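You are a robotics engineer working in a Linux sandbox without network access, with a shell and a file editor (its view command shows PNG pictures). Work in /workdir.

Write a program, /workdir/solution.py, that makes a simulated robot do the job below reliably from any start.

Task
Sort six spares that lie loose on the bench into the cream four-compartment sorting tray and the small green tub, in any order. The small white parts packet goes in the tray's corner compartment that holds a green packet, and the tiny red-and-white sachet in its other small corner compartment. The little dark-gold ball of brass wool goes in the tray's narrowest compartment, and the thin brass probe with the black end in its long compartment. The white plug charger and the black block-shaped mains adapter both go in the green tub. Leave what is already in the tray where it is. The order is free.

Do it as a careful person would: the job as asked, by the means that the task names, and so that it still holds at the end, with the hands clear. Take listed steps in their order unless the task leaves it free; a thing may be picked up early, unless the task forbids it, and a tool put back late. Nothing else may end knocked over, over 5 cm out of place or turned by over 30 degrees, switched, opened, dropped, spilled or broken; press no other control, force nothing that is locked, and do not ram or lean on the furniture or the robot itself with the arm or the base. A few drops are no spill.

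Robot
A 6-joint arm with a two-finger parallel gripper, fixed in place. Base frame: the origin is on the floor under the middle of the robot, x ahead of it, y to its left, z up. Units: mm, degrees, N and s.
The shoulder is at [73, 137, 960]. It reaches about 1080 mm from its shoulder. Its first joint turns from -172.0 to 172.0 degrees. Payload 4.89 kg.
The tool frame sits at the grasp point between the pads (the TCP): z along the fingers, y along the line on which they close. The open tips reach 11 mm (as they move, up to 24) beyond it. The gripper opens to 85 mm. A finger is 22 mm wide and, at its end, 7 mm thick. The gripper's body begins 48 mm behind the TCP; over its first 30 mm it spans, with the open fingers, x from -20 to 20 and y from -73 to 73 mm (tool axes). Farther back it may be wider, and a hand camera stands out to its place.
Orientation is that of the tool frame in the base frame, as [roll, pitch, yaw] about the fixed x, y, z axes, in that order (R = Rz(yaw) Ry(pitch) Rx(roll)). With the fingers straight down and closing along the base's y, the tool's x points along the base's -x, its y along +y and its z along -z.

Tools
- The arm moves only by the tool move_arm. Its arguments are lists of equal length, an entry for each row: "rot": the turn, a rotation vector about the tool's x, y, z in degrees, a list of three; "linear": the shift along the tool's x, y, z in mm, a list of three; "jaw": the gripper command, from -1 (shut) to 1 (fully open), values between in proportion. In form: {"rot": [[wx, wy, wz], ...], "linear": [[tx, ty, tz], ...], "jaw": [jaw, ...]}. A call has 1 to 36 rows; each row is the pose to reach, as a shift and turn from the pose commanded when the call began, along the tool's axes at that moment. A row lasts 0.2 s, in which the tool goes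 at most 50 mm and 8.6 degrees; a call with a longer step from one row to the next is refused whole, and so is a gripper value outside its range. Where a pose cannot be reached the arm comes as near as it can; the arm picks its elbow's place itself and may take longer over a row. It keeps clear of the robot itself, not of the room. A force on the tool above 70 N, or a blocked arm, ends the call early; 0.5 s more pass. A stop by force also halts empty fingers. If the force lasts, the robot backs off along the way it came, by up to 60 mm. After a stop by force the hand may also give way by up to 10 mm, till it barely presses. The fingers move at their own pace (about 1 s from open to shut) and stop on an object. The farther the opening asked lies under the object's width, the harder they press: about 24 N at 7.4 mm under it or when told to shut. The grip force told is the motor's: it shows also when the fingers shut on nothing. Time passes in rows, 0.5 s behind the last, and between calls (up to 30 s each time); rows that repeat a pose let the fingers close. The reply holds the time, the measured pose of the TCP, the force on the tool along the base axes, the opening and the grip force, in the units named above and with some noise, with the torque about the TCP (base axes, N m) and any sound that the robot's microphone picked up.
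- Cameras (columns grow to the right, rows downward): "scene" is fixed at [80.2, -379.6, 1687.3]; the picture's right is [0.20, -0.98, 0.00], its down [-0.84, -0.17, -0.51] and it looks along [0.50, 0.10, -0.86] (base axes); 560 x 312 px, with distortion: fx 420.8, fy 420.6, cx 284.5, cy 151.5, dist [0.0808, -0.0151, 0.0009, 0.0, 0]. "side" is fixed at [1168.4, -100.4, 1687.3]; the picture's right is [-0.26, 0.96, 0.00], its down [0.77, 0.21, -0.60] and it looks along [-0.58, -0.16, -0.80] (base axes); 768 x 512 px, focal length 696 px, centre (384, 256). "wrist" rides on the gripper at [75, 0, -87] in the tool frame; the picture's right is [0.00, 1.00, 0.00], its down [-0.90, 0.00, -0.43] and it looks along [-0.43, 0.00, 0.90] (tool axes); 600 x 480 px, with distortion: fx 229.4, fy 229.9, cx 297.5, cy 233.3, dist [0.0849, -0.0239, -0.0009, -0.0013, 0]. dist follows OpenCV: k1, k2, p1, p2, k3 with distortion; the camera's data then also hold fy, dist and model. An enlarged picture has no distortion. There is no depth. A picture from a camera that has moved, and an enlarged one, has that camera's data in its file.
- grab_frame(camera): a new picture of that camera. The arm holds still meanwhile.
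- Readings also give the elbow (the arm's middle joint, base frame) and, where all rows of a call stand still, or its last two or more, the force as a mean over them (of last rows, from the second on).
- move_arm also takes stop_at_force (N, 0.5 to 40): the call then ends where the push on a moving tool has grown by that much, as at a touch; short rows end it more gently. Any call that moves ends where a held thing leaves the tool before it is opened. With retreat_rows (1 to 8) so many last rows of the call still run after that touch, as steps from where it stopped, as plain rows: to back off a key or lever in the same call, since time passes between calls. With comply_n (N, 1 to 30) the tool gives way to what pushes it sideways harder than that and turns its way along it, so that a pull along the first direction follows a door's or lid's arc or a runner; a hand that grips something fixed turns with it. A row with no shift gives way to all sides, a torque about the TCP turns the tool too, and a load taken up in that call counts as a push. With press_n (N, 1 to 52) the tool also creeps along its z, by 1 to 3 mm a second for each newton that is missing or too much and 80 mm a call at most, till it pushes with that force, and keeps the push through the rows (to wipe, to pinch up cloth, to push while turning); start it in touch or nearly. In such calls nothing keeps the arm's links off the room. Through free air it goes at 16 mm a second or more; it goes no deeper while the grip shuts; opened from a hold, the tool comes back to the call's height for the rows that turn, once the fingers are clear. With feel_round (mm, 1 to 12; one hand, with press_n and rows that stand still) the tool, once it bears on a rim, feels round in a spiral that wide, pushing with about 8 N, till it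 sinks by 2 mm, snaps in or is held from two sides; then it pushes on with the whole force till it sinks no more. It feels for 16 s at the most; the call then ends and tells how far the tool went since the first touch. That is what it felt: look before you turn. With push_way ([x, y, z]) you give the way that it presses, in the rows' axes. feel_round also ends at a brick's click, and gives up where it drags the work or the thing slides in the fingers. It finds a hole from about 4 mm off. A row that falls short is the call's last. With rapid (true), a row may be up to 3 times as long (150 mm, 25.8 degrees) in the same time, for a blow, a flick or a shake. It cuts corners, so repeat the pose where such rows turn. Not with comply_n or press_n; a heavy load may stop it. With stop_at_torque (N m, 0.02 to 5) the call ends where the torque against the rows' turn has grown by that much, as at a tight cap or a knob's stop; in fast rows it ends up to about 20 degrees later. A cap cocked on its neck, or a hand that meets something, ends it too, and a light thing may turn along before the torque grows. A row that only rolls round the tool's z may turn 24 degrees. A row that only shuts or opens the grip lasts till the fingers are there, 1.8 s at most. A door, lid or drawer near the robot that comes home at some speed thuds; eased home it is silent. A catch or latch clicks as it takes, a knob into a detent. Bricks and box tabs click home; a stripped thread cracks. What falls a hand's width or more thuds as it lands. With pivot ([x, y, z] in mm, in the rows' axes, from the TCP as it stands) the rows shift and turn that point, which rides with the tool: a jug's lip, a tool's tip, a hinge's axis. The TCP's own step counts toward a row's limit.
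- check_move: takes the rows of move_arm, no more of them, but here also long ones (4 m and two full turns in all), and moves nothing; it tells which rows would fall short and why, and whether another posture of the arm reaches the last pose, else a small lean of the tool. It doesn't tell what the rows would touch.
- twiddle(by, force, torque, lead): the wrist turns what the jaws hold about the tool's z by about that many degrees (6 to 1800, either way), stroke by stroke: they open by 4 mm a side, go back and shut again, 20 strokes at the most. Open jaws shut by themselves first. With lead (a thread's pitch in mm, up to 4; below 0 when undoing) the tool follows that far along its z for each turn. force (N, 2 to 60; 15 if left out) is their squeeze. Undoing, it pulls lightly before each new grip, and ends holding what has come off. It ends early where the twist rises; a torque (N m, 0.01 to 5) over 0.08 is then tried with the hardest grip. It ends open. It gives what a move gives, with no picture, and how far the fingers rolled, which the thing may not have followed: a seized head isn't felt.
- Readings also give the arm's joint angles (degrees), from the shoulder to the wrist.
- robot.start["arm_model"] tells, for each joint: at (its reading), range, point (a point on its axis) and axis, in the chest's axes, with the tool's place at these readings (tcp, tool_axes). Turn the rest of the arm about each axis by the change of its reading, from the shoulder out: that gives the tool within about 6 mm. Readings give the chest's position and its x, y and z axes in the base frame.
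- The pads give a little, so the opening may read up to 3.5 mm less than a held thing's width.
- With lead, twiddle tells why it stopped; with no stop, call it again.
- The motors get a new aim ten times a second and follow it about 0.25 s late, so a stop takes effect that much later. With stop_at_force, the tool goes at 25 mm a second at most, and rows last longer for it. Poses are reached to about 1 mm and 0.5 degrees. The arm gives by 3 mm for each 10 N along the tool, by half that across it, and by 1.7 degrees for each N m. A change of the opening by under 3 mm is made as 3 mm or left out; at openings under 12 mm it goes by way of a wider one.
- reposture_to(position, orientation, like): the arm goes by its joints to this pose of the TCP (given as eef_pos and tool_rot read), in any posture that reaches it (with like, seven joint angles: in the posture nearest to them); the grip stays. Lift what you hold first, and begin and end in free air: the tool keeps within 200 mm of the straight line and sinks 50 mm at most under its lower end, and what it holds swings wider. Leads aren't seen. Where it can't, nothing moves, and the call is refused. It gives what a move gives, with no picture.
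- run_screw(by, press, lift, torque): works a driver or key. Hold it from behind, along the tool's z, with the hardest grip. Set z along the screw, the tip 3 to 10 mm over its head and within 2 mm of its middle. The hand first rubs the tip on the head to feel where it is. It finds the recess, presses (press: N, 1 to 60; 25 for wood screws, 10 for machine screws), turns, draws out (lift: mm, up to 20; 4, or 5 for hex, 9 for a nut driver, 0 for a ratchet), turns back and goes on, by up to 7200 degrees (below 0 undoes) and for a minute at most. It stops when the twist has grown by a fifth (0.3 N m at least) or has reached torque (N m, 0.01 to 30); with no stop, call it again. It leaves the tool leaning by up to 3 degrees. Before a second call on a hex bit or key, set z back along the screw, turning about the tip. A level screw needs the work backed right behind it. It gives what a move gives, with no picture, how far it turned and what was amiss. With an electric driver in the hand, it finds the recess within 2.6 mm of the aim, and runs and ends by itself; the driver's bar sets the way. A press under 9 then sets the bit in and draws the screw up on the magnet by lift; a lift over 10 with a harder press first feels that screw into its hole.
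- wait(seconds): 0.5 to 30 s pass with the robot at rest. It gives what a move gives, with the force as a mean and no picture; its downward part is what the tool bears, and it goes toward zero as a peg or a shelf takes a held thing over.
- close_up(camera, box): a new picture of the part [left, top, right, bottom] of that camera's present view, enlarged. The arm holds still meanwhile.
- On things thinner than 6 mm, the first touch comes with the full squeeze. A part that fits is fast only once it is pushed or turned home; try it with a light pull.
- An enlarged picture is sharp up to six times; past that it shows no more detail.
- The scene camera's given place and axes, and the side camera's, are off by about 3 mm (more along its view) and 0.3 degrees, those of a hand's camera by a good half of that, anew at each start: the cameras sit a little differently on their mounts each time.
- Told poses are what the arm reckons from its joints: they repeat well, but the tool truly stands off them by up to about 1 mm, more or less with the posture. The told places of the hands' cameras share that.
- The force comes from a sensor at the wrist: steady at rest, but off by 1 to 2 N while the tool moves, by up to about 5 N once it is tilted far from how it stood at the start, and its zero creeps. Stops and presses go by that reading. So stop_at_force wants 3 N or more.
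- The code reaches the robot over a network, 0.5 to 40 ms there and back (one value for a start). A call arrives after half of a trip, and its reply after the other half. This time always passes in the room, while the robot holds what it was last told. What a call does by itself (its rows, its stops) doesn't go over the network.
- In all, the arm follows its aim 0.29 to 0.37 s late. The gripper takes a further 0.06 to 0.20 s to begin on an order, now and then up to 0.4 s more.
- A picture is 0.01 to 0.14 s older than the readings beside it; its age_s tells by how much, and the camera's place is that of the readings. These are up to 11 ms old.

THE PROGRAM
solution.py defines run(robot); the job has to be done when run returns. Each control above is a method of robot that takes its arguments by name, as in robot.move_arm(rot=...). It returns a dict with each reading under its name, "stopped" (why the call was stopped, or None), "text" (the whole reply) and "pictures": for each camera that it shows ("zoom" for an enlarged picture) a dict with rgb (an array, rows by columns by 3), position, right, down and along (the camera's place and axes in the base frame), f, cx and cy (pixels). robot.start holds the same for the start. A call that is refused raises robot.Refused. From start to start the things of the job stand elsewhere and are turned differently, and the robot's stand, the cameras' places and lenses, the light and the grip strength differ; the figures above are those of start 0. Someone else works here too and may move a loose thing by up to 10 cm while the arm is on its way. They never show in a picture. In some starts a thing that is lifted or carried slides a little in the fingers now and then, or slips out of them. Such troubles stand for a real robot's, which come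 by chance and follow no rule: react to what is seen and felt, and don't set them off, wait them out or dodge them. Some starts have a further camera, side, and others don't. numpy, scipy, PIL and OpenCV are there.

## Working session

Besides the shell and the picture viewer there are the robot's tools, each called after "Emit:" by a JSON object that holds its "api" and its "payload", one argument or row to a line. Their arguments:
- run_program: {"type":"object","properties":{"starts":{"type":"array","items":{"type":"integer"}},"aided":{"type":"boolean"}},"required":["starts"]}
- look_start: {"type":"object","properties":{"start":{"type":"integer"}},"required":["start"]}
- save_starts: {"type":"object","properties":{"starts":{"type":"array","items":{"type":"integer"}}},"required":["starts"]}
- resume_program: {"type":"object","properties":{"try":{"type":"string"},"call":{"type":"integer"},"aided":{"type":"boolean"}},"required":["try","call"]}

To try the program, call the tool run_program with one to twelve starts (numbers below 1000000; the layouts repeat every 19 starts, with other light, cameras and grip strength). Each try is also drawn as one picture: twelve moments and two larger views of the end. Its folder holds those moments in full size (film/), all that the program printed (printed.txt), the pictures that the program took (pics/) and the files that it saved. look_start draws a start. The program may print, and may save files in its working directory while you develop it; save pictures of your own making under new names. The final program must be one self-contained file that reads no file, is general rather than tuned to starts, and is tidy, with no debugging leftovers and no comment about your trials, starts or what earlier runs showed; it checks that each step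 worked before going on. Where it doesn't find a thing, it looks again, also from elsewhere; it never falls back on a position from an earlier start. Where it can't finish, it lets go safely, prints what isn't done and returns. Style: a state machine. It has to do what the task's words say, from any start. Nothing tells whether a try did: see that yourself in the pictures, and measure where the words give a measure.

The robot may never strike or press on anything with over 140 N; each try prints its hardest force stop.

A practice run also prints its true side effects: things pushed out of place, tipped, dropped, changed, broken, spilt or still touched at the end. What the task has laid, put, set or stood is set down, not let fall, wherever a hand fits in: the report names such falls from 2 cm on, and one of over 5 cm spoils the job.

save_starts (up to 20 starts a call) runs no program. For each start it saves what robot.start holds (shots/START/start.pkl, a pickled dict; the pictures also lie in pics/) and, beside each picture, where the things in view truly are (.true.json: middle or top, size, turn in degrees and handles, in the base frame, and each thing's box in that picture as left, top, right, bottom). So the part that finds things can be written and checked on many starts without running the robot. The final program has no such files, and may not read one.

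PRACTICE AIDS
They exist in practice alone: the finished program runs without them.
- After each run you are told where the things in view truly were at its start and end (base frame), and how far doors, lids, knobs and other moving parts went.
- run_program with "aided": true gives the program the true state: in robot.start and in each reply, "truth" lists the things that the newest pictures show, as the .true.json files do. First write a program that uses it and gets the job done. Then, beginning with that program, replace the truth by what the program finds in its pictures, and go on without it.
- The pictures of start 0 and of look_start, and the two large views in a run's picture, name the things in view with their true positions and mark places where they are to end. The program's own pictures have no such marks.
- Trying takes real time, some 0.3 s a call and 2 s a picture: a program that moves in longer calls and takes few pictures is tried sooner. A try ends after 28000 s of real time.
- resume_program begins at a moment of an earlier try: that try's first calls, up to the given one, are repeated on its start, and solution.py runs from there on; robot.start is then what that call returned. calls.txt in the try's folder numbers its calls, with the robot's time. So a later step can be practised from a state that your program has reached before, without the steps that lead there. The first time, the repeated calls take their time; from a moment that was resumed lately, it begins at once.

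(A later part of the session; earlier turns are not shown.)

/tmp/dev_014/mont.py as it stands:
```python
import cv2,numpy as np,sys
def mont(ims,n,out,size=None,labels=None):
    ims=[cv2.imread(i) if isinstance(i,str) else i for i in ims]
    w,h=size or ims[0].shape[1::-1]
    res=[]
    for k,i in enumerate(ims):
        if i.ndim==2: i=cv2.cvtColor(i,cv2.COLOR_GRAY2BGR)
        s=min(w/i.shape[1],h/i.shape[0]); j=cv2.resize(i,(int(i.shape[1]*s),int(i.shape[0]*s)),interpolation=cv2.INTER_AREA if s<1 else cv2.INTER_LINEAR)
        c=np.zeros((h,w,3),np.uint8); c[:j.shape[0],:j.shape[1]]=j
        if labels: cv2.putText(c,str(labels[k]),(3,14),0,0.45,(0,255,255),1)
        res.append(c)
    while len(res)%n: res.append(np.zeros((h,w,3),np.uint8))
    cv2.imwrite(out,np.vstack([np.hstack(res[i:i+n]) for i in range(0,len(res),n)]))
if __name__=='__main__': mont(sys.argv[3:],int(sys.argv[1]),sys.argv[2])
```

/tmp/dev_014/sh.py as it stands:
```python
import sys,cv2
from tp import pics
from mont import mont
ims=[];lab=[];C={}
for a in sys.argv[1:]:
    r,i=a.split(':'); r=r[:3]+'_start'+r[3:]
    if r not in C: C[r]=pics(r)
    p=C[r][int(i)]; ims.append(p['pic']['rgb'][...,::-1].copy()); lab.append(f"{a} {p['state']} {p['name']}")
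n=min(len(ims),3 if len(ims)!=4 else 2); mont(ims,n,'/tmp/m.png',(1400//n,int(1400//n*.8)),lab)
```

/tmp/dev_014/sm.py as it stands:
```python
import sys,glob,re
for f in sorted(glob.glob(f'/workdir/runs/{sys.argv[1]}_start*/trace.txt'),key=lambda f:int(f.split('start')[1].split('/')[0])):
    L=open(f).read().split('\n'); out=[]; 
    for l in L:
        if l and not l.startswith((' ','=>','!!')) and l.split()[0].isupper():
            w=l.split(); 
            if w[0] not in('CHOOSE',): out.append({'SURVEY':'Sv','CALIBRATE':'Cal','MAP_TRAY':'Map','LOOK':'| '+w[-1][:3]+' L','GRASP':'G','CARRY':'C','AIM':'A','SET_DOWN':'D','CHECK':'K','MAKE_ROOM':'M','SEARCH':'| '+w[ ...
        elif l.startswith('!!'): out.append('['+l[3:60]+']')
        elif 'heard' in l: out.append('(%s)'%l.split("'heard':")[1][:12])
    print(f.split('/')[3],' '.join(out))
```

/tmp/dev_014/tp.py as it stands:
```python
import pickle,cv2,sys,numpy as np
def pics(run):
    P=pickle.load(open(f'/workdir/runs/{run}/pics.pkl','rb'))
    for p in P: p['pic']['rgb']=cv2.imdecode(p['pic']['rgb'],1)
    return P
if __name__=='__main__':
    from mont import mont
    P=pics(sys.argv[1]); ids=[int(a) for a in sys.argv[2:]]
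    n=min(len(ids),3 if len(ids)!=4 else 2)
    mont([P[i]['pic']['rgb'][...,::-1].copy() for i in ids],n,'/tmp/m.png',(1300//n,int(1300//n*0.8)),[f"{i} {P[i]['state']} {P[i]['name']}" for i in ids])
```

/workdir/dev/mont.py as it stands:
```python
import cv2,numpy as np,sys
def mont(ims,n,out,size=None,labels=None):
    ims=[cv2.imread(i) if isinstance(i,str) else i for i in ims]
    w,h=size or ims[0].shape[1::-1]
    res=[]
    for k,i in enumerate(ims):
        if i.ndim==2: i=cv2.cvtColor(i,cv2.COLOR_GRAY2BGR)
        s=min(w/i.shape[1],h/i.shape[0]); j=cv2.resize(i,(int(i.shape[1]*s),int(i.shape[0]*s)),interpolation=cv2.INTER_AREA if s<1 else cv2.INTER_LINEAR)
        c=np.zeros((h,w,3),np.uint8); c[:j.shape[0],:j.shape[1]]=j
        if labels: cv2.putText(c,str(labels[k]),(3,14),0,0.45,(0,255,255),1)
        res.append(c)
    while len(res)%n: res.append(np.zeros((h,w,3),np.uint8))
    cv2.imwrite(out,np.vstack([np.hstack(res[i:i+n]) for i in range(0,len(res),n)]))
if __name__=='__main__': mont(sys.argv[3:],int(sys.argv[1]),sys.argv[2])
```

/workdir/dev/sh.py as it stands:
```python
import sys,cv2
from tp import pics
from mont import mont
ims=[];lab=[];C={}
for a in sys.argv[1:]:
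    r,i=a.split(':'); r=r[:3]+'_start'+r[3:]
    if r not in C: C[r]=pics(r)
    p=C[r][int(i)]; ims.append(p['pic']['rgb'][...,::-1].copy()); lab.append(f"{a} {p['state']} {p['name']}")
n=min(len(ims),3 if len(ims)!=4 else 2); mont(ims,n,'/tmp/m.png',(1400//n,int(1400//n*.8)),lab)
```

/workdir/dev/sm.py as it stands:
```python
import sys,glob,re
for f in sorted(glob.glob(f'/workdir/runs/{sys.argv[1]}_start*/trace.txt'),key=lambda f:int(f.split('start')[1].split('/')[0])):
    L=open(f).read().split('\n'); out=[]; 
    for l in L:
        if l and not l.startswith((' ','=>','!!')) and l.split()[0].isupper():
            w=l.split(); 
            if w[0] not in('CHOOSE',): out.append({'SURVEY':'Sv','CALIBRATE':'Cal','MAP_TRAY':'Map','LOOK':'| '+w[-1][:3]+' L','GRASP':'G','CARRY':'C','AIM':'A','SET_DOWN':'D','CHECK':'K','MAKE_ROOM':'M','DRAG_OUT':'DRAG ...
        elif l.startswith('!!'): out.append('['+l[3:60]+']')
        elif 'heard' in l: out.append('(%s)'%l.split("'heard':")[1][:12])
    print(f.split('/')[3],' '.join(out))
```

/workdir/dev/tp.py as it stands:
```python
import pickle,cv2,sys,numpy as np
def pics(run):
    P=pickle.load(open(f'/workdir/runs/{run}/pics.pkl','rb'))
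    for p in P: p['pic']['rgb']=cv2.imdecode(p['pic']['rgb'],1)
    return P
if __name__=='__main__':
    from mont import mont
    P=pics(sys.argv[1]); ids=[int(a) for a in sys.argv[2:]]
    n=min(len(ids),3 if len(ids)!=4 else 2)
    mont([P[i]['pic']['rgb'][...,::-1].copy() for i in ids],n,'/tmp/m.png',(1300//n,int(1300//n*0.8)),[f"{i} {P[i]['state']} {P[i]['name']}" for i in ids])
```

```bash
cd /workdir/dev; python3 sh.py 01656:19 01656:20 01656:21 01656:22; python3 - <<'E'
import pickle
P=pickle.load(open('/workdir/runs/016_start56/pics.pkl','rb'))
for i,p in enumerate(P[:25]):
    t=p['truth'].get('narrow parts packet'); print(i,p['state'],p['name'],t and t['centre'])
E
```

```text
0 survey None [410.0, -245.0, 759.0]
1 survey None [410.0, -245.0, 759.0]
2 survey None [410.0, -245.0, 759.0]
3 survey None [410.0, -245.0, 759.0]
4 survey None [410.0, -245.0, 759.0]
5 calibrate None [410.0, -245.0, 759.0]
6 calibrate None [410.0, -245.0, 759.0]
7 calibrate None [410.0, -245.0, 759.0]
8 calibrate None [410.0, -245.0, 759.0]
9 calibrate None [410.0, -245.0, 759.0]
10 map_tray None [410.0, -245.0, 759.0]
11 look adapter [410.0, -245.0, 759.0]
12 aim adapter [410.0, -245.0, 759.0]
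13 check adapter [410.0, -245.0, 759.0]
14 check adapter [410.0, -245.0, 759.0]
15 look charger [410.0, -245.0, 759.0]
16 aim charger [410.0, -245.0, 759.0]
17 aim charger [410.0, -245.0, 759.0]
18 check charger [410.0, -245.0, 759.0]
19 look packet [475.0, -295.0, 759.0]
20 look packet [475.0, -295.0, 759.0]
21 look packet [475.0, -295.0, 759.0]
22 look packet [475.0, -295.0, 759.0]
23 look sachet [475.0, -295.0, 759.0]
24 search sachet [475.0, -295.0, 759.0]
```

View /tmp/m.png

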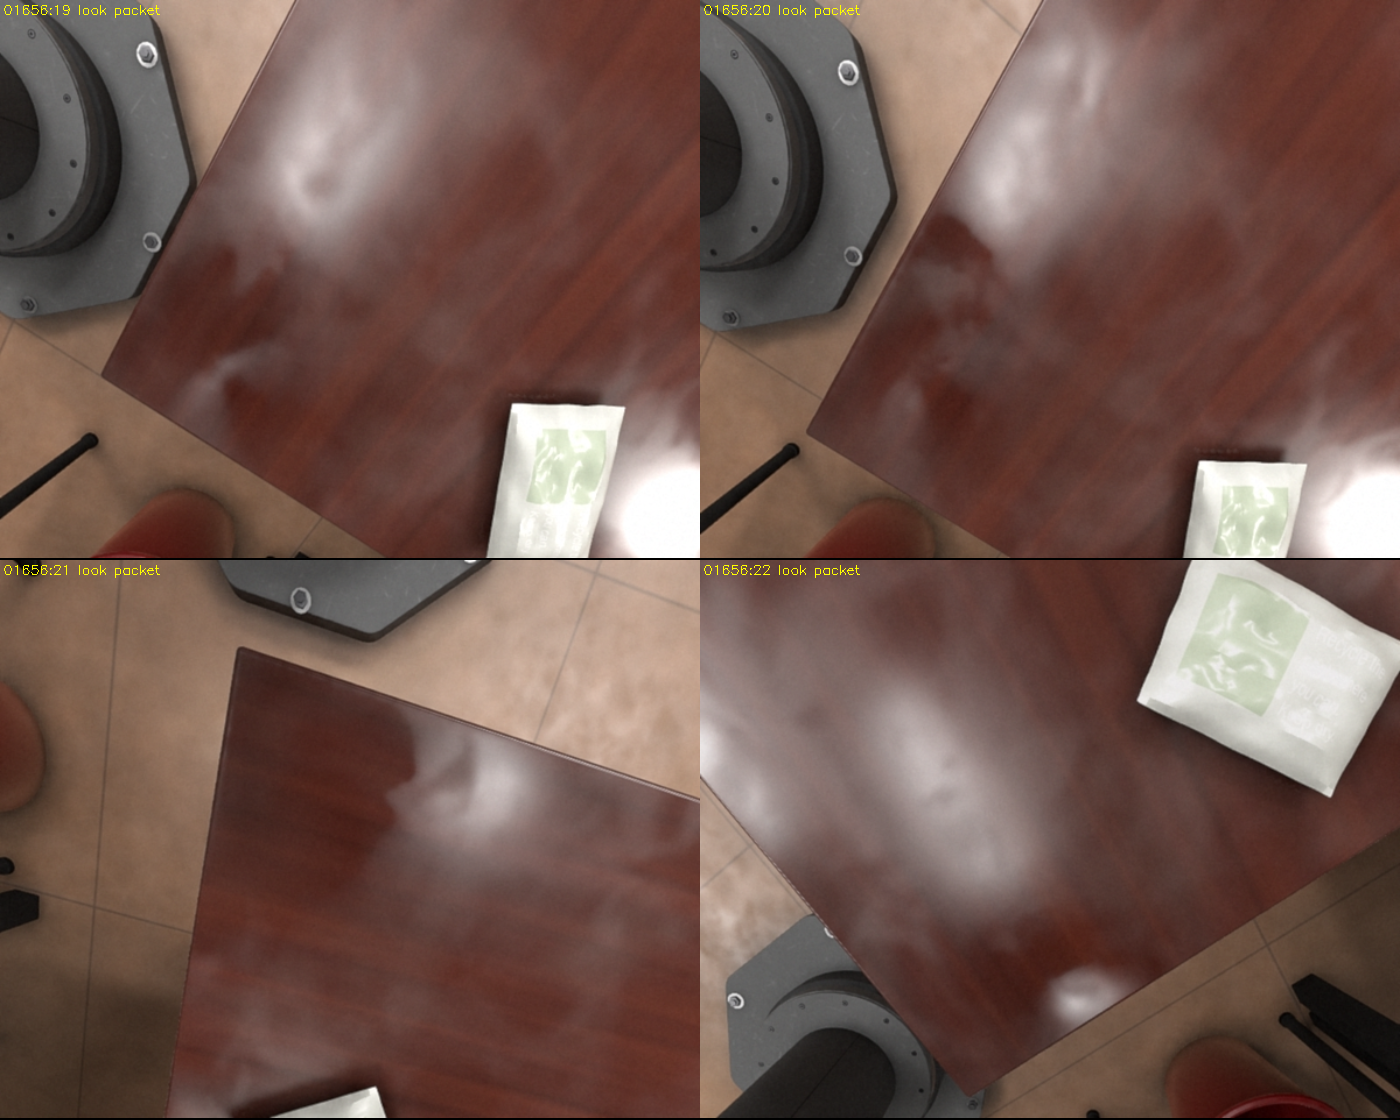

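Emit:
{"api": "run_program", "payload": {
  "starts": [57,58,59,60,61,62,63,64,65,66],
  "aided": true
}}

```text
start 57: the program ran to its end; ended at 297 s after 182 calls; force stops 0; side effects: none; picture: runs/017_start57/film.png
truly, at the start (base frame, mm): plug charger middle [569.0, -257.0, 762.0], turned 151.0 degrees; green tub top [813.0, -106.0, 752.0], turned -135.0 degrees; mains adapter middle [489.0, -175.0, 763.0], turned -136.0 degrees; brass wool ball middle [474.0, -274.0, 760.0], turned -133.0 degrees; front middle compartment top [696.0, -500.0, 752.0], turned -144.0 degrees; brass probe middle [690.0, -209.0, 754.0], turned -135.0 degrees; long back compartment top [755.0, -577.0, 752.0], turned -144.0 degrees; paste sachet middle [472.0, -337.0, 752.0], turned 29.0 degrees; front left compartment top [753.0, -458.0, 752.0], turned -144.0 degrees; narrow parts packet middle [402.0, -299.0, 759.0], turned -9.0 degrees; front right compartment top [640.0, -541.0, 752.0], turned -144.0 degrees
truly, at the end (base frame, mm): plug charger middle [810.0, -113.0, 773.0], turned 46.0 degrees; green tub top [814.0, -107.0, 752.0], turned -134.0 degrees; mains adapter middle [834.0, -87.0, 765.0], turned 137.0 degrees; brass wool ball middle [676.0, -486.0, 763.0], turned -68.0 degrees; front middle compartment top [696.0, -500.0, 752.0], turned -144.0 degrees; brass probe middle [717.0, -600.0, 756.0], turned -84.0 degrees; long back compartment top [755.0, -577.0, 752.0], turned -144.0 degrees; paste sachet middle [730.0, -457.0, 755.0], turned 43.0 degrees; front left compartment top [753.0, -458.0, 752.0], turned -144.0 degrees; narrow parts packet middle [627.0, -526.0, 761.0], turned -54.0 degrees; front right compartment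 top [640.0, -541.0, 752.0], turned -144.0 degrees; sorting tray middle [721.0, -532.0, 762.0], turned -144.0 degrees; charging board middle [751.0, -579.0, 755.0], turned -125.0 degrees; camera cover middle [720.0, -523.0, 755.0], turned -53.0 degrees; charging board middle [765.0, -574.0, 753.0], turned -52.0 degrees; camera cover middle [717.0, -522.0, 753.0], turned -46.0 degrees
truly, parts that move: middle storage box front latch turns from 0 (shut) to 80 (open) degrees: 0 at the start, 0 to 0 on the way, 0 at the end; top storage box front latch turns from 0 (shut) to 80 (open) degrees: 0 at the start, 0 to 0 on the way, 0 at the end; bottom storage box front latch turns from 0 (shut) to 80 (open) degrees: 0 at the start, 0 to 0 on the way, 0 at the end; temperature up key slides from 0 (shut) to 2 (open) mm: -0 at the start, -0 to -0 on the way, -0 at the end; temperature down key slides from 0 (shut) to 2 (open) mm: -0 at the start, -0 to -0 on the way, -0 at the end; top storage box lid turns from 0 (shut) to 170 (open) degrees: -0 at the start, -0 to -0 on the way, -0 at the end; separator power switch turns from -12 (shut) to 12 (open) degrees: -12 at the start, -12 to -12 on the way, -12 at the end; front carton flap turns from 0 (shut) to 190 (open) degrees: 172 at the start, 172 to 172 on the way, 172 at the end
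all six spares are sorted

start 58: the program ran to its end; ended at 311 s after 190 calls; force stops 0; side effects: none; picture: runs/017_start58/film.png
truly, at the start (base frame, mm): plug charger middle [564.0, -75.0, 762.0], turned 139.0 degrees; green tub top [849.0, 0.0, 752.0], turned -135.0 degrees; mains adapter middle [699.0, 43.0, 763.0], turned 115.0 degrees; brass wool ball middle [682.0, -145.0, 760.0], turned 91.0 degrees; front middle compartment top [731.0, -394.0, 752.0], turned -144.0 degrees; brass probe middle [726.0, -103.0, 754.0], turned -135.0 degrees; long back compartment top [790.0, -471.0, 752.0], turned -144.0 degrees; paste sachet middle [516.0, -112.0, 752.0], turned -18.0 degrees; front left compartment top [789.0, -352.0, 752.0], turned -144.0 degrees; narrow parts packet middle [567.0, -184.0, 759.0], turned -49.0 degrees; front right compartment top [675.0, -435.0, 752.0], turned -144.0 degrees
truly, at the end (base frame, mm): plug charger middle [844.0, -6.0, 773.0], turned 45.0 degrees; green tub top [849.0, 0.0, 752.0], turned -135.0 degrees; mains adapter middle [868.0, 21.0, 765.0], turned 136.0 degrees; brass wool ball middle [712.0, -380.0, 763.0], turned 142.0 degrees; front middle compartment top [731.0, -394.0, 752.0], turned -144.0 degrees; brass probe middle [753.0, -494.0, 756.0], turned -84.0 degrees; long back compartment top [790.0, -471.0, 752.0], turned -144.0 degrees; paste sachet middle [766.0, -352.0, 755.0], turned 43.0 degrees; front left compartment top [789.0, -352.0, 752.0], turned -144.0 degrees; narrow parts packet middle [662.0, -419.0, 761.0], turned -54.0 degrees; front right compartment top [675.0, -435.0, 752.0], turned -144.0 degrees; charging board middle [786.0, -472.0, 755.0],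 turned -125.0 degrees; sorting tray middle [757.0, -426.0, 762.0], turned -144.0 degrees; charging board middle [800.0, -468.0, 753.0], turned -52.0 degrees; camera cover middle [756.0, -417.0, 755.0], turned -53.0 degrees; camera cover middle [752.0, -416.0, 753.0], turned -46.0 degrees
truly, parts that move: middle storage box front latch turns from 0 (shut) to 80 (open) degrees: 0 at the start, 0 to 0 on the way, 0 at the end; top storage box front latch turns from 0 (shut) to 80 (open) degrees: 0 at the start, 0 to 0 on the way, 0 at the end; bottom storage box front latch turns from 0 (shut) to 80 (open) degrees: 0 at the start, 0 to 0 on the way, 0 at the end; temperature up key slides from 0 (shut) to 2 (open) mm: -0 at the start, -0 to -0 on the way, -0 at the end; temperature down key slides from 0 (shut) to 2 (open) mm: -0 at the start, -0 to -0 on the way, -0 at the end; separator power switch turns from -12 (shut) to 12 (open) degrees: -12 at the start, -12 to -12 on the way, -12 at the end; top storage box lid turns from 0 (shut) to 170 (open) degrees: -0 at the start, -0 to -0 on the way, -0 at the end; middle storage box lid turns from 0 (shut) to 170 (open) degrees: -0 at the start, -0 to -0 on the way, -0 at the end
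the fingers shut to 14.4 mm, not on the sachet; all six spares are sorted

start 59: the program ran to its end; ended at 303 s after 186 calls; force stops 0; side effects: none; picture: runs/017_start59/film.png
truly, at the start (base frame, mm): plug charger middle [564.0, -182.0, 762.0], turned -145.0 degrees; green tub top [778.0, 0.0, 752.0], turned -135.0 degrees; mains adapter middle [666.0, 7.0, 763.0], turned -127.0 degrees; brass wool ball middle [448.0, -247.0, 760.0], turned 167.0 degrees; front middle compartment top [661.0, -394.0, 752.0], turned -144.0 degrees; brass probe middle [655.0, -103.0, 754.0], turned -135.0 degrees; long back compartment top [719.0, -471.0, 752.0], turned -144.0 degrees; paste sachet middle [635.0, -204.0, 752.0], turned 9.0 degrees; front left compartment top [718.0, -352.0, 752.0], turned -144.0 degrees; narrow parts packet middle [465.0, -161.0, 759.0], turned 31.0 degrees; front right compartment top [605.0, -435.0, 752.0], turned -144.0 degrees; side key middle [698.0, -322.0, 753.0], turned -122.0 degrees; SIM tray middle [719.0, -323.0, 755.0], turned -65.0 degrees; antenna strip middle [667.0, -372.0, 753.0], turned -60.0 degrees; SIM tray middle [730.0, -330.0, 755.0], turned -65.0 degrees; SIM tray middle [720.0, -340.0, 753.0], turned -63.0 degrees
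truly, at the end (base frame, mm): plug charger middle [770.0, -7.0, 773.0], turned 45.0 degrees; green tub top [777.0, 0.0, 752.0], turned -135.0 degrees; mains adapter middle [796.0, 21.0, 765.0], turned 135.0 degrees; brass wool ball middle [641.0, -378.0, 763.0], turned -136.0 degrees; front middle compartment top [661.0, -394.0, 752.0], turned -144.0 degrees; brass probe middle [682.0, -496.0, 756.0], turned -84.0 degrees; long back compartment top [719.0, -471.0, 752.0], turned -144.0 degrees; paste sachet middle [693.0, -350.0, 755.0], turned 44.0 degrees; front left compartment top [718.0, -352.0, 752.0], turned -144.0 degrees; narrow parts packet middle [589.0, -418.0, 761.0], turned -52.0 degrees; front right compartment top [605.0, -435.0, 752.0], turned -144.0 degrees; charging board middle [715.0, -472.0, 755.0], turned -125.0 degrees; sorting tray middle [686.0, -426.0, 762.0], turned -144.0 degrees; charging board middle [730.0, -468.0, 753.0], turned -52.0 degrees; camera cover middle [685.0, -417.0, 755.0], turned -53.0 degrees; camera cover middle [682.0, -416.0, 753.0], turned -46.0 degrees
truly, parts that move: top storage box front latch turns from 0 (shut) to 80 (open) degrees: 0 at the start, 0 to 0 on the way, 0 at the end; middle storage box front latch turns from 0 (shut) to 80 (open) degrees: 0 at the start, 0 to 0 on the way, 0 at the end; bottom storage box front latch turns from 0 (shut) to 80 (open) degrees: 0 at the start, 0 to 0 on the way, 0 at the end; temperature up key slides from 0 (shut) to 2 (open) mm: -0 at the start, -0 to -0 on the way, -0 at the end; top storage box lid turns from 0 (shut) to 170 (open) degrees: -0 at the start, -0 to -0 on the way, -0 at the end; middle storage box lid turns from 0 (shut) to 170 (open) degrees: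 -0 at the start, -0 to -0 on the way, -0 at the end; front carton flap turns from 0 (shut) to 190 (open) degrees: 172 at the start, 172 to 172 on the way, 172 at the end; carton lid turns from 0 (shut) to 200 (open) degrees: 187.2 at the start, 187.2 to 187.2 on the way, 187.2 at the end
the fingers shut to 14.5 mm, not on the sachet; all six spares are sorted

start 60: the program ran to its end; ended at 289 s after 177 calls; force stops 0; side effects: none; picture: runs/017_start60/film.png
truly, at the start (base frame, mm): plug charger middle [564.0, -242.0, 762.0], turned 70.0 degrees; green tub top [813.0, -35.0, 752.0], turned -135.0 degrees; mains adapter middle [728.0, 24.0, 763.0], turned -66.0 degrees; brass wool ball middle [644.0, -163.0, 760.0], turned 140.0 degrees; front middle compartment top [696.0, -429.0, 752.0], turned -144.0 degrees; brass probe middle [690.0, -138.0, 754.0], turned -135.0 degrees; long back compartment top [755.0, -507.0, 752.0], turned -144.0 degrees; paste sachet middle [525.0, -79.0, 752.0], turned -35.0 degrees; front left compartment top [753.0, -388.0, 752.0], turned -144.0 degrees; narrow parts packet middle [384.0, -248.0, 759.0], turned 161.0 degrees; front right compartment top [640.0, -470.0, 752.0], turned -144.0 degrees; side key middle [733.0, -358.0, 753.0], turned -122.0 degrees
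truly, at the end (base frame, mm): plug charger middle [804.0, -41.0, 773.0], turned 45.0 degrees; green tub top [812.0, -35.0, 752.0], turned -136.0 degrees; mains adapter middle [832.0, -15.0, 765.0], turned -46.0 degrees; brass wool ball middle [676.0, -414.0, 763.0], turned -169.0 degrees; front middle compartment top [696.0, -429.0, 752.0], turned -144.0 degrees; brass probe middle [718.0, -531.0, 756.0], turned -84.0 degrees; long back compartment top [755.0, -507.0, 752.0], turned -144.0 degrees; paste sachet middle [729.0, -384.0, 755.0], turned 44.0 degrees; front left compartment top [753.0, -388.0, 752.0], turned -144.0 degrees; narrow parts packet middle [626.0, -457.0, 761.0], turned 126.0 degrees; front right compartment top [640.0, -470.0, 752.0], turned -144.0 degrees; charging board middle [751.0, -508.0, 755.0], turned -125.0 degrees; sorting tray middle [721.0, -461.0, 762.0], turned -144.0 degrees; charging board middle [765.0, -503.0, 753.0], turned -52.0 degrees; camera cover middle [720.0, -452.0, 755.0], turned -53.0 degrees; camera cover middle [717.0, -451.0, 753.0], turned -46.0 degrees
truly, parts that move: front carton flap turns from 0 (shut) to 190 (open) degrees: 172 at the start, 172 to 172 on the way, 172 at the end; carton lid turns from 0 (shut) to 200 (open) degrees: 187.2 at the start, 187.2 to 187.2 on the way, 187.2 at the end
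the fingers shut to 0.0 mm, not on the probe; all six spares are sorted

start 61: the program ran to its end; ended at 307 s after 201 calls; force stops 0; side effects: none; picture: runs/017_start61/film.png
truly, at the start (base frame, mm): plug charger middle [619.0, -337.0, 762.0], turned 95.0 degrees; green tub top [849.0, -71.0, 752.0], turned -135.0 degrees; mains adapter middle [807.0, -152.0, 763.0], turned 128.0 degrees; brass wool ball middle [480.0, -281.0, 760.0], turned 51.0 degrees; front middle compartment top [731.0, -465.0, 752.0], turned -144.0 degrees; brass probe middle [725.0, -174.0, 754.0], turned -135.0 degrees; long back compartment top [790.0, -542.0, 752.0], turned -144.0 degrees; paste sachet middle [695.0, -103.0, 752.0], turned -140.0 degrees; front left compartment top [789.0, -423.0, 752.0], turned -144.0 degrees; narrow parts packet middle [638.0, -57.0, 759.0], turned 74.0 degrees; front right compartment top [675.0, -505.0, 752.0], turned -144.0 degrees; vacuum button middle [472.0, -708.0, 796.0], slid to -0.0 (shut 0.0, open 2.0); separator power switch middle [495.0, -684.0, 796.0], turned to -12.0 degrees (shut -12.0, open 12.0); top storage box front latch middle [598.0, -751.0, 938.0], turned to 0.0 degrees (shut 0.0, open 80.0); middle storage box front latch middle [600.0, -731.0, 906.0], turned to 0.0 degrees (shut 0.0, open 80.0); bottom storage box front latch middle [601.0, -718.0, 873.0], turned to 0.0 degrees (shut 0.0, open 80.0)
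truly, at the end (base frame, mm): plug charger middle [843.0, -77.0, 773.0], turned 46.0 degrees; green tub top [849.0, -71.0, 752.0], turned -135.0 degrees; mains adapter middle [868.0, -52.0, 765.0], turned 136.0 degrees; brass wool ball middle [712.0, -450.0, 763.0], turned 116.0 degrees; front middle compartment top [731.0, -465.0, 752.0], turned -144.0 degrees; brass probe middle [753.0, -565.0, 756.0], turned -84.0 degrees; long back compartment top [790.0, -542.0, 752.0], turned -144.0 degrees; paste sachet middle [756.0, -409.0, 756.0], turned -144.0 degrees; front left compartment top [789.0, -423.0, 752.0], turned -144.0 degrees; narrow parts packet middle [665.0, -484.0, 761.0], turned 126.0 degrees; front right compartment top [675.0, -505.0, 752.0], turned -144.0 degrees; sorting tray middle [757.0, -496.0, 762.0], turned -144.0 degrees; charging board middle [786.0, -543.0, 755.0], turned -125.0 degrees; camera cover middle [756.0, -487.0, 755.0], turned -53.0 degrees; charging board middle [800.0, -539.0, 753.0], turned -52.0 degrees; camera cover middle [752.0, -487.0, 753.0], turned -46.0 degrees
truly, parts that move: vacuum button slides from 0 (shut) to 2 (open) mm: -0 at the start, -0 to -0 on the way, -0 at the end; separator power switch turns from -12 (shut) to 12 (open) degrees: -12 at the start, -12 to -12 on the way, -12 at the end; top storage box front latch turns from 0 (shut) to 80 (open) degrees: 0 at the start, 0 to 0 on the way, 0 at the end; middle storage box front latch turns from 0 (shut) to 80 (open) degrees: 0 at the start, 0 to 0 on the way, 0 at the end; bottom storage box front latch turns from 0 (shut) to 80 (open) degrees: 0 at the start, 0 to 0 on the way, 0 at the end; temperature up key slides from 0 (shut) to 2 (open) mm: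 -0 at the start, -0 to -0 on the way, -0 at the end; temperature down key slides from 0 (shut) to 2 (open) mm: -0 at the start, -0 to -0 on the way, -0 at the end; top storage box lid turns from 0 (shut) to 170 (open) degrees: -0 at the start, -0 to -0 on the way, -0 at the end
all six spares are sorted

start 62: the program ran to its end; ended at 351 s after 226 calls; force stops 0; side effects: none; picture: runs/017_start62/film.png
truly, at the start (base frame, mm): plug charger middle [564.0, -322.0, 762.0], turned -82.0 degrees; green tub top [813.0, -35.0, 752.0], turned -135.0 degrees; mains adapter middle [701.0, -218.0, 763.0], turned 162.0 degrees; brass wool ball middle [597.0, -228.0, 760.0], turned 177.0 degrees; front middle compartment top [696.0, -429.0, 752.0], turned -144.0 degrees; brass probe middle [690.0, -139.0, 754.0], turned -135.0 degrees; long back compartment top [754.0, -507.0, 752.0], turned -144.0 degrees; paste sachet middle [465.0, -265.0, 752.0], turned 87.0 degrees; front left compartment top [753.0, -388.0, 752.0], turned -144.0 degrees; narrow parts packet middle [394.0, -233.0, 759.0], turned 66.0 degrees; front right compartment top [640.0, -470.0, 752.0], turned -144.0 degrees; separator power switch middle [460.0, -649.0, 796.0], turned to -12.0 degrees (shut -12.0, open 12.0); top storage box front latch middle [563.0, -716.0, 938.0], turned to 0.0 degrees (shut 0.0, open 80.0); middle storage box front latch middle [565.0, -696.0, 906.0], turned to 0.0 degrees (shut 0.0, open 80.0); bottom storage box front latch middle [566.0, -683.0, 873.0], turned to 0.0 degrees (shut 0.0, open 80.0)
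truly, at the end (base frame, mm): plug charger middle [808.0, -41.0, 773.0], turned 45.0 degrees; green tub top [814.0, -35.0, 752.0], turned -135.0 degrees; mains adapter middle [833.0, -15.0, 765.0], turned 136.0 degrees; brass wool ball middle [677.0, -414.0, 763.0], turned -132.0 degrees; front middle compartment top [696.0, -429.0, 752.0], turned -144.0 degrees; brass probe middle [718.0, -529.0, 756.0], turned -84.0 degrees; long back compartment top [754.0, -507.0, 752.0], turned -144.0 degrees; paste sachet middle [733.0, -386.0, 755.0], turned -136.0 degrees; front left compartment top [753.0, -388.0, 752.0], turned -144.0 degrees; narrow parts packet middle [628.0, -454.0, 761.0], turned 126.0 degrees; front right compartment top [640.0, -470.0, 752.0], turned -144.0 degrees; charging board middle [750.0, -508.0, 755.0], turned -125.0 degrees; sorting tray middle [721.0, -461.0, 762.0], turned -144.0 degrees; charging board middle [765.0, -503.0, 753.0], turned -52.0 degrees; camera cover middle [720.0, -452.0, 755.0], turned -53.0 degrees; camera cover middle [717.0, -451.0, 753.0], turned -46.0 degrees
truly, parts that move: separator power switch turns from -12 (shut) to 12 (open) degrees: -12 at the start, -12 to -12 on the way, -12 at the end; top storage box front latch turns from 0 (shut) to 80 (open) degrees: 0 at the start, 0 to 0 on the way, 0 at the end; middle storage box front latch turns from 0 (shut) to 80 (open) degrees: 0 at the start, 0 to 0 on the way, 0 at the end; bottom storage box front latch turns from 0 (shut) to 80 (open) degrees: 0 at the start, 0 to 0 on the way, 0 at the end; middle storage box lid turns from 0 (shut) to 170 (open) degrees: -0 at the start, -0 to -0 on the way, -0 at the end; top storage box lid turns from 0 (shut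) to 170 (open) degrees: -0 at the start, -0 to -0 on the way, -0 at the end; temperature up key slides from 0 (shut) to 2 (open) mm: -0 at the start, -0 to -0 on the way, -0 at the end; temperature down key slides from 0 (shut) to 2 (open) mm: -0 at the start, -0 to -0 on the way, -0 at the end
all six spares are sorted

start 63: the program ran to its end; ended at 279 s after 170 calls; force stops 0; side effects: none; picture: runs/017_start63/film.png
truly, at the start (base frame, mm): plug charger middle [396.0, -335.0, 762.0], turned -130.0 degrees; green tub top [742.0, -35.0, 752.0], turned -135.0 degrees; mains adapter middle [521.0, -25.0, 763.0], turned 169.0 degrees; brass wool ball middle [397.0, -261.0, 760.0], turned 85.0 degrees; front middle compartment top [625.0, -429.0, 752.0], turned -144.0 degrees; brass probe middle [619.0, -138.0, 754.0], turned -135.0 degrees; long back compartment top [684.0, -507.0, 752.0], turned -144.0 degrees; paste sachet middle [624.0, -242.0, 752.0], turned -168.0 degrees; front left compartment top [683.0, -388.0, 752.0], turned -144.0 degrees; narrow parts packet middle [443.0, -195.0, 759.0], turned 168.0 degrees; front right compartment top [569.0, -470.0, 752.0], turned -144.0 degrees; separator power switch middle [390.0, -649.0, 796.0], turned to -12.0 degrees (shut -12.0, open 12.0); vacuum button middle [366.0, -673.0, 796.0], slid to -0.0 (shut 0.0, open 2.0); top storage box front latch middle [492.0, -716.0, 938.0], turned to 0.0 degrees (shut 0.0, open 80.0); middle storage box front latch middle [494.0, -696.0, 906.0], turned to 0.0 degrees (shut 0.0, open 80.0); bottom storage box front latch middle [495.0, -683.0, 873.0], turned to 0.0 degrees (shut 0.0, open 80.0)
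truly, at the end (base frame, mm): plug charger middle [735.0, -43.0, 773.0], turned 45.0 degrees; green tub top [742.0, -35.0, 752.0], turned -135.0 degrees; mains adapter middle [763.0, -16.0, 765.0], turned 135.0 degrees; brass wool ball middle [606.0, -415.0, 763.0], turned 151.0 degrees; front middle compartment top [625.0, -429.0, 752.0], turned -144.0 degrees; brass probe middle [646.0, -530.0, 756.0], turned -84.0 degrees; long back compartment top [684.0, -507.0, 752.0], turned -144.0 degrees; paste sachet middle [659.0, -386.0, 755.0], turned -136.0 degrees; front left compartment top [683.0, -388.0, 752.0], turned -144.0 degrees; narrow parts packet middle [556.0, -456.0, 761.0], turned 126.0 degrees; front right compartment top [569.0, -470.0, 752.0], turned -144.0 degrees; charging board middle [680.0, -508.0, 755.0], turned -125.0 degrees; sorting tray middle [651.0, -461.0, 762.0], turned -144.0 degrees; charging board middle [694.0, -503.0, 753.0], turned -52.0 degrees; camera cover middle [650.0, -452.0, 755.0], turned -53.0 degrees; camera cover middle [646.0, -451.0, 753.0], turned -46.0 degrees
truly, parts that move: separator power switch turns from -12 (shut) to 12 (open) degrees: -12 at the start, -12 to -12 on the way, -12 at the end; vacuum button slides from 0 (shut) to 2 (open) mm: -0 at the start, -0 to -0 on the way, -0 at the end; top storage box front latch turns from 0 (shut) to 80 (open) degrees: 0 at the start, 0 to 0 on the way, 0 at the end; middle storage box front latch turns from 0 (shut) to 80 (open) degrees: 0 at the start, 0 to 0 on the way, 0 at the end; bottom storage box front latch turns from 0 (shut) to 80 (open) degrees: 0 at the start, 0 to 0 on the way, 0 at the end; carton lid turns from 0 (shut) to 200 (open) degrees: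 187.2 at the start, 187.2 to 187.2 on the way, 187.2 at the end; front carton flap turns from 0 (shut) to 190 (open) degrees: 172 at the start, 172 to 172 on the way, 172 at the end; top storage box back latch turns from 0 (shut) to 80 (open) degrees: 0 at the start, 0 to 0 on the way, 0 at the end
all six spares are sorted

start 64: the program ran to its end; ended at 276 s after 177 calls; force stops 0; side effects: none; picture: runs/017_start64/film.png
truly, at the start (base frame, mm): plug charger middle [661.0, -254.0, 762.0], turned -127.0 degrees; green tub top [813.0, -35.0, 752.0], turned -135.0 degrees; mains adapter middle [656.0, -7.0, 763.0], turned -87.0 degrees; brass wool ball middle [490.0, -165.0, 760.0], turned 10.0 degrees; front middle compartment top [696.0, -429.0, 752.0], turned -144.0 degrees; brass probe middle [690.0, -138.0, 754.0], turned -135.0 degrees; long back compartment top [755.0, -507.0, 752.0], turned -144.0 degrees; paste sachet middle [740.0, -95.0, 752.0], turned -171.0 degrees; front left compartment top [753.0, -388.0, 752.0], turned -144.0 degrees; narrow parts packet middle [564.0, -105.0, 759.0], turned 95.0 degrees; front right compartment top [640.0, -470.0, 752.0], turned -144.0 degrees
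truly, at the end (base frame, mm): plug charger middle [807.0, -43.0, 773.0], turned 46.0 degrees; green tub top [813.0, -36.0, 752.0], turned -135.0 degrees; mains adapter middle [832.0, -16.0, 765.0], turned -43.0 degrees; brass wool ball middle [676.0, -415.0, 763.0], turned 61.0 degrees; front middle compartment top [696.0, -429.0, 752.0], turned -144.0 degrees; brass probe middle [717.0, -530.0, 756.0], turned -84.0 degrees; long back compartment top [755.0, -507.0, 752.0], turned -144.0 degrees; paste sachet middle [729.0, -386.0, 755.0], turned -137.0 degrees; front left compartment top [753.0, -388.0, 752.0], turned -144.0 degrees; narrow parts packet middle [626.0, -455.0, 761.0], turned 126.0 degrees; front right compartment top [640.0, -470.0, 752.0], turned -144.0 degrees; charging board middle [751.0, -508.0, 755.0], turned -125.0 degrees; sorting tray middle [721.0, -461.0, 762.0], turned -144.0 degrees; charging board middle [765.0, -503.0, 753.0], turned -52.0 degrees; camera cover middle [720.0, -452.0, 755.0], turned -53.0 degrees; camera cover middle [717.0, -451.0, 753.0], turned -46.0 degrees
truly, parts that move: top storage box front latch turns from 0 (shut) to 80 (open) degrees: 0 at the start, 0 to 0 on the way, 0 at the end; middle storage box front latch turns from 0 (shut) to 80 (open) degrees: 0 at the start, 0 to 0 on the way, 0 at the end; top storage box back latch turns from 0 (shut) to 80 (open) degrees: 0 at the start, 0 to 0 on the way, 0 at the end; middle storage box back latch turns from 0 (shut) to 80 (open) degrees: 0 at the start, 0 to 0 on the way, 0 at the end; bottom storage box front latch turns from 0 (shut) to 80 (open) degrees: 0 at the start, 0 to 0 on the way, 0 at the end; temperature up key slides from 0 (shut) to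 2 (open) mm: -0 at the start, -0 to -0 on the way, -0 at the end; temperature down key slides from 0 (shut) to 2 (open) mm: -0 at the start, -0 to -0 on the way, -0 at the end; separator power switch turns from -12 (shut) to 12 (open) degrees: -12 at the start, -12 to -12 on the way, -12 at the end
all six spares are sorted

start 65: the program ran to its end; ended at 277 s after 189 calls; force stops 0; side effects: none; picture: runs/017_start65/film.png
truly, at the start (base frame, mm): plug charger middle [523.0, -344.0, 762.0], turned -100.0 degrees; green tub top [849.0, -71.0, 752.0], turned -135.0 degrees; mains adapter middle [801.0, -2.0, 763.0], turned -16.0 degrees; brass wool ball middle [561.0, -439.0, 760.0], turned -15.0 degrees; front middle compartment top [731.0, -465.0, 752.0], turned -144.0 degrees; brass probe middle [726.0, -174.0, 754.0], turned -135.0 degrees; long back compartment top [790.0, -542.0, 752.0], turned -144.0 degrees; paste sachet middle [641.0, -223.0, 752.0], turned -120.0 degrees; front left compartment top [789.0, -423.0, 752.0], turned -144.0 degrees; narrow parts packet middle [536.0, -165.0, 759.0], turned -41.0 degrees; front right compartment top [675.0, -505.0, 752.0], turned -144.0 degrees; good parts tub middle [849.0, -71.0, 770.0], turned -135.0 degrees; SIM tray middle [924.0, -197.0, 751.0], turned -75.0 degrees; shield can middle [893.0, -250.0, 757.0], turned 175.0 degrees; charging board middle [903.0, -236.0, 754.0], turned -115.0 degrees; SIM tray middle [911.0, -227.0, 755.0], turned -65.0 degrees
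truly, at the end (base frame, mm): plug charger middle [839.0, -76.0, 773.0], turned 44.0 degrees; green tub top [847.0, -70.0, 752.0], turned -136.0 degrees; mains adapter middle [867.0, -50.0, 765.0], turned -46.0 degrees; brass wool ball middle [711.0, -449.0, 763.0], turned 66.0 degrees; front middle compartment top [731.0, -465.0, 752.0], turned -144.0 degrees; brass probe middle [753.0, -564.0, 756.0], turned -84.0 degrees; long back compartment top [790.0, -542.0, 752.0], turned -144.0 degrees; paste sachet middle [765.0, -421.0, 755.0], turned 43.0 degrees; front left compartment top [789.0, -423.0, 752.0], turned -144.0 degrees; narrow parts packet middle [661.0, -490.0, 761.0], turned -54.0 degrees; front right compartment top [675.0, -505.0, 752.0], turned -144.0 degrees; sorting tray middle [757.0, -496.0, 762.0], turned -144.0 degrees; charging board middle [786.0, -543.0, 755.0], turned -125.0 degrees; camera cover middle [756.0, -487.0, 755.0], turned -53.0 degrees; charging board middle [800.0, -539.0, 753.0], turned -52.0 degrees; camera cover middle [752.0, -487.0, 753.0], turned -46.0 degrees
truly, parts that move: front carton flap turns from 0 (shut) to 190 (open) degrees: 172 at the start, 172 to 172 on the way, 172 at the end; carton lid turns from 0 (shut) to 200 (open) degrees: 187.2 at the start, 187.2 to 187.2 on the way, 187.2 at the end; middle storage box front latch turns from 0 (shut) to 80 (open) degrees: 0 at the start, 0 to 0 on the way, 0 at the end; top storage box front latch turns from 0 (shut) to 80 (open) degrees: 0 at the start, 0 to 0 on the way, 0 at the end; bottom storage box front latch turns from 0 (shut) to 80 (open) degrees: 0 at the start, 0 to 0 on the way, 0 at the end
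all six spares are sorted

start 66: the program ran to its end; ended at 280 s after 175 calls; force stops 0; side effects: none; picture: runs/017_start66/film.png
truly, at the start (base frame, mm): plug charger middle [516.0, -368.0, 762.0], turned -125.0 degrees; green tub top [778.0, -71.0, 752.0], turned -135.0 degrees; mains adapter middle [733.0, 75.0, 763.0], turned 166.0 degrees; brass wool ball middle [528.0, -274.0, 760.0], turned -125.0 degrees; front middle compartment top [660.0, -465.0, 752.0], turned -144.0 degrees; brass probe middle [655.0, -174.0, 754.0], turned -135.0 degrees; long back compartment top [719.0, -542.0, 752.0], turned -144.0 degrees; paste sachet middle [737.0, -180.0, 752.0], turned 180.0 degrees; front left compartment top [718.0, -423.0, 752.0], turned -144.0 degrees; narrow parts packet middle [489.0, -117.0, 759.0], turned 20.0 degrees; front right compartment top [605.0, -505.0, 752.0], turned -144.0 degrees; temperature up key middle [445.0, -663.0, 802.0], slid to -0.0 (shut 0.0, open 2.0); temperature down key middle [445.0, -663.0, 786.0], slid to -0.0 (shut 0.0, open 2.0); separator power switch middle [425.0, -684.0, 796.0], turned to -12.0 degrees (shut -12.0, open 12.0); middle storage box front latch middle [530.0, -731.0, 906.0], turned to 0.0 degrees (shut 0.0, open 80.0); bottom storage box front latch middle [530.0, -718.0, 873.0], turned to 0.0 degrees (shut 0.0, open 80.0)
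truly, at the end (base frame, mm): plug charger middle [772.0, -76.0, 773.0], turned 45.0 degrees; green tub top [778.0, -71.0, 752.0], turned -135.0 degrees; mains adapter middle [798.0, -50.0, 765.0], turned 135.0 degrees; brass wool ball middle [640.0, -449.0, 763.0], turned -60.0 degrees; front middle compartment top [661.0, -465.0, 752.0], turned -144.0 degrees; brass probe middle [681.0, -564.0, 756.0], turned -84.0 degrees; long back compartment top [719.0, -542.0, 752.0], turned -144.0 degrees; paste sachet middle [695.0, -420.0, 755.0], turned -136.0 degrees; front left compartment top [718.0, -423.0, 752.0], turned -144.0 degrees; narrow parts packet middle [590.0, -490.0, 761.0], turned -54.0 degrees; front right compartment top [605.0, -505.0, 752.0], turned -144.0 degrees; charging board middle [715.0, -543.0, 755.0], turned -125.0 degrees; sorting tray middle [686.0, -496.0, 762.0], turned -144.0 degrees; charging board middle [730.0, -539.0, 753.0], turned -52.0 degrees; camera cover middle [685.0, -487.0, 755.0], turned -53.0 degrees; camera cover middle [682.0, -487.0, 753.0], turned -46.0 degrees
truly, parts that move: temperature up key slides from 0 (shut) to 2 (open) mm: -0 at the start, -0 to -0 on the way, -0 at the end; temperature down key slides from 0 (shut) to 2 (open) mm: -0 at the start, -0 to -0 on the way, -0 at the end; separator power switch turns from -12 (shut) to 12 (open) degrees: -12 at the start, -12 to -12 on the way, -12 at the end; middle storage box front latch turns from 0 (shut) to 80 (open) degrees: 0 at the start, 0 to 0 on the way, 0 at the end; bottom storage box front latch turns from 0 (shut) to 80 (open) degrees: 0 at the start, 0 to 0 on the way, 0 at the end; top storage box front latch turns from 0 (shut) to 80 (open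) degrees: 0 at the start, 0 to 0 on the way, 0 at the end; top storage box lid turns from 0 (shut) to 170 (open) degrees: -0 at the start, -0 to -0 on the way, -0 at the end; middle storage box lid turns from 0 (shut) to 170 (open) degrees: -0 at the start, -0 to -0 on the way, -0 at the end
all six spares are sorted
```

View /workdir/runs/017_start61/film.png

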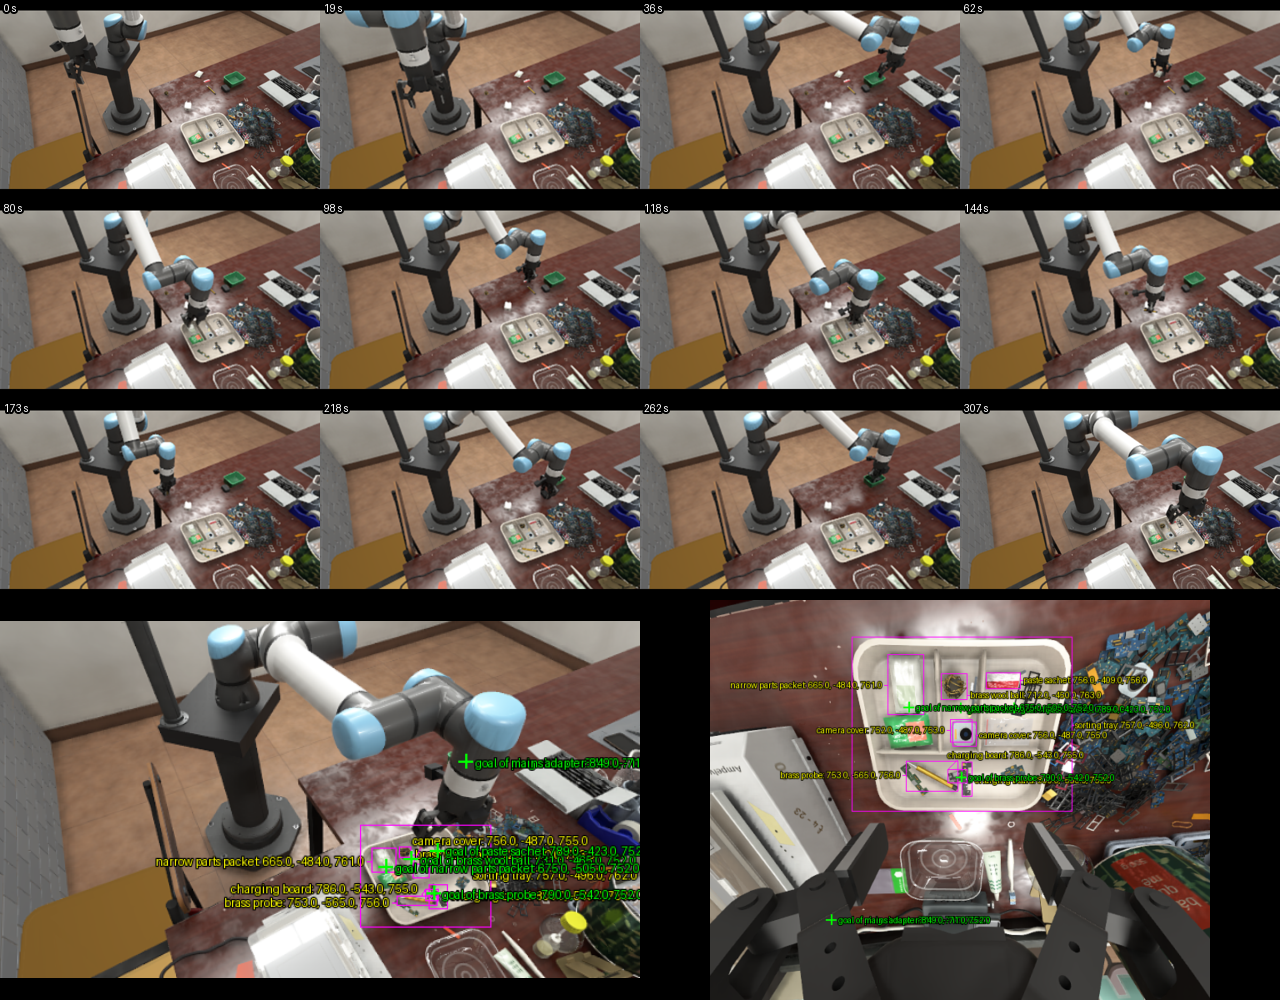

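```bash
cd /workdir; python3 dev/sm.py 017
```

```text
017_start57 Sv Cal Map | ada L G C A D K M K | cha L G C A D K | pac L G C A D K | sac L G C A D K | pro L G C A D K | bal L G C A D K FINAL_CHECK FINISH [all six spares are sorted]
017_start58 Sv Cal Map | ada L G C A D K M K | cha L G C A D K | pac L G C A D K | sac L G [the fingers shut to 14.4 mm, not on the sachet] | sac L G C A D K | pro L G C A D K | bal L G C A D K FINAL_CHECK FINISH [all six spares are sorted]
017_start59 Sv Cal Map | ada L G C A D K M K | cha L G C A D K | pac L G C A D K | sac L G [the fingers shut to 14.5 mm, not on the sachet] | sac L G C A D K | pro L G C A D K | bal L G C A D K FINAL_CHECK FINISH [all six spares are sorted]
017_start60 Sv Cal Map | ada L G C A D K M K | cha L G C A D K | pac L G C A D K | sac L G C A D K | pro L G [the fingers shut to 0.0 mm, not on the probe] | pro L G C A D K | bal L G C A D K FINAL_CHECK FINISH [all six spares are sorted]
017_start61 Sv Cal Map | pac L G C A D K | sac L G C A D K | pro L G C A D K | bal L G C A D K | ada L G C D | ada L G C A D K M K | cha L G C A D K FINAL_CHECK FINISH [all six spares are sorted]
017_start62 Sv Cal Map | ada L G C A D K M K | cha L G C A D K | pac L | pac L | pac SEARCH | pac L G C A D K | sac L G C A D K | pro L G C A D K | bal L G C A D K FINAL_CHECK FINISH [all six spares are sorted]
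017_start63 Sv Cal Map | ada L G C A D K M K | cha L G C A D K | pac L G C A D K | sac L G C A D K | pro L G C A D K | bal L G C A D K FINAL_CHECK FINISH [all six spares are sorted]
017_start64 Sv Cal Map | ada L G C A D K M K | cha L G C A D K | pac L G C A D K | sac L G C A D K | pro L G C A D K | bal L G C A D K FINAL_CHECK FINISH [all six spares are sorted]
017_start65 Sv Cal Map | ada L G C A D K M K | cha L G C A D K | pac L G C A D K | sac L G C A D K | pro L G C A D K | bal L G C A D K FINAL_CHECK FINISH [all six spares are sorted]
017_start66 Sv Cal Map | ada L G C A D K M K | cha L G C A D K | pac L G C A D K | sac L G C A D K | pro L G C A D K | bal L G C A D K FINAL_CHECK FINISH [all six spares are sorted]
```

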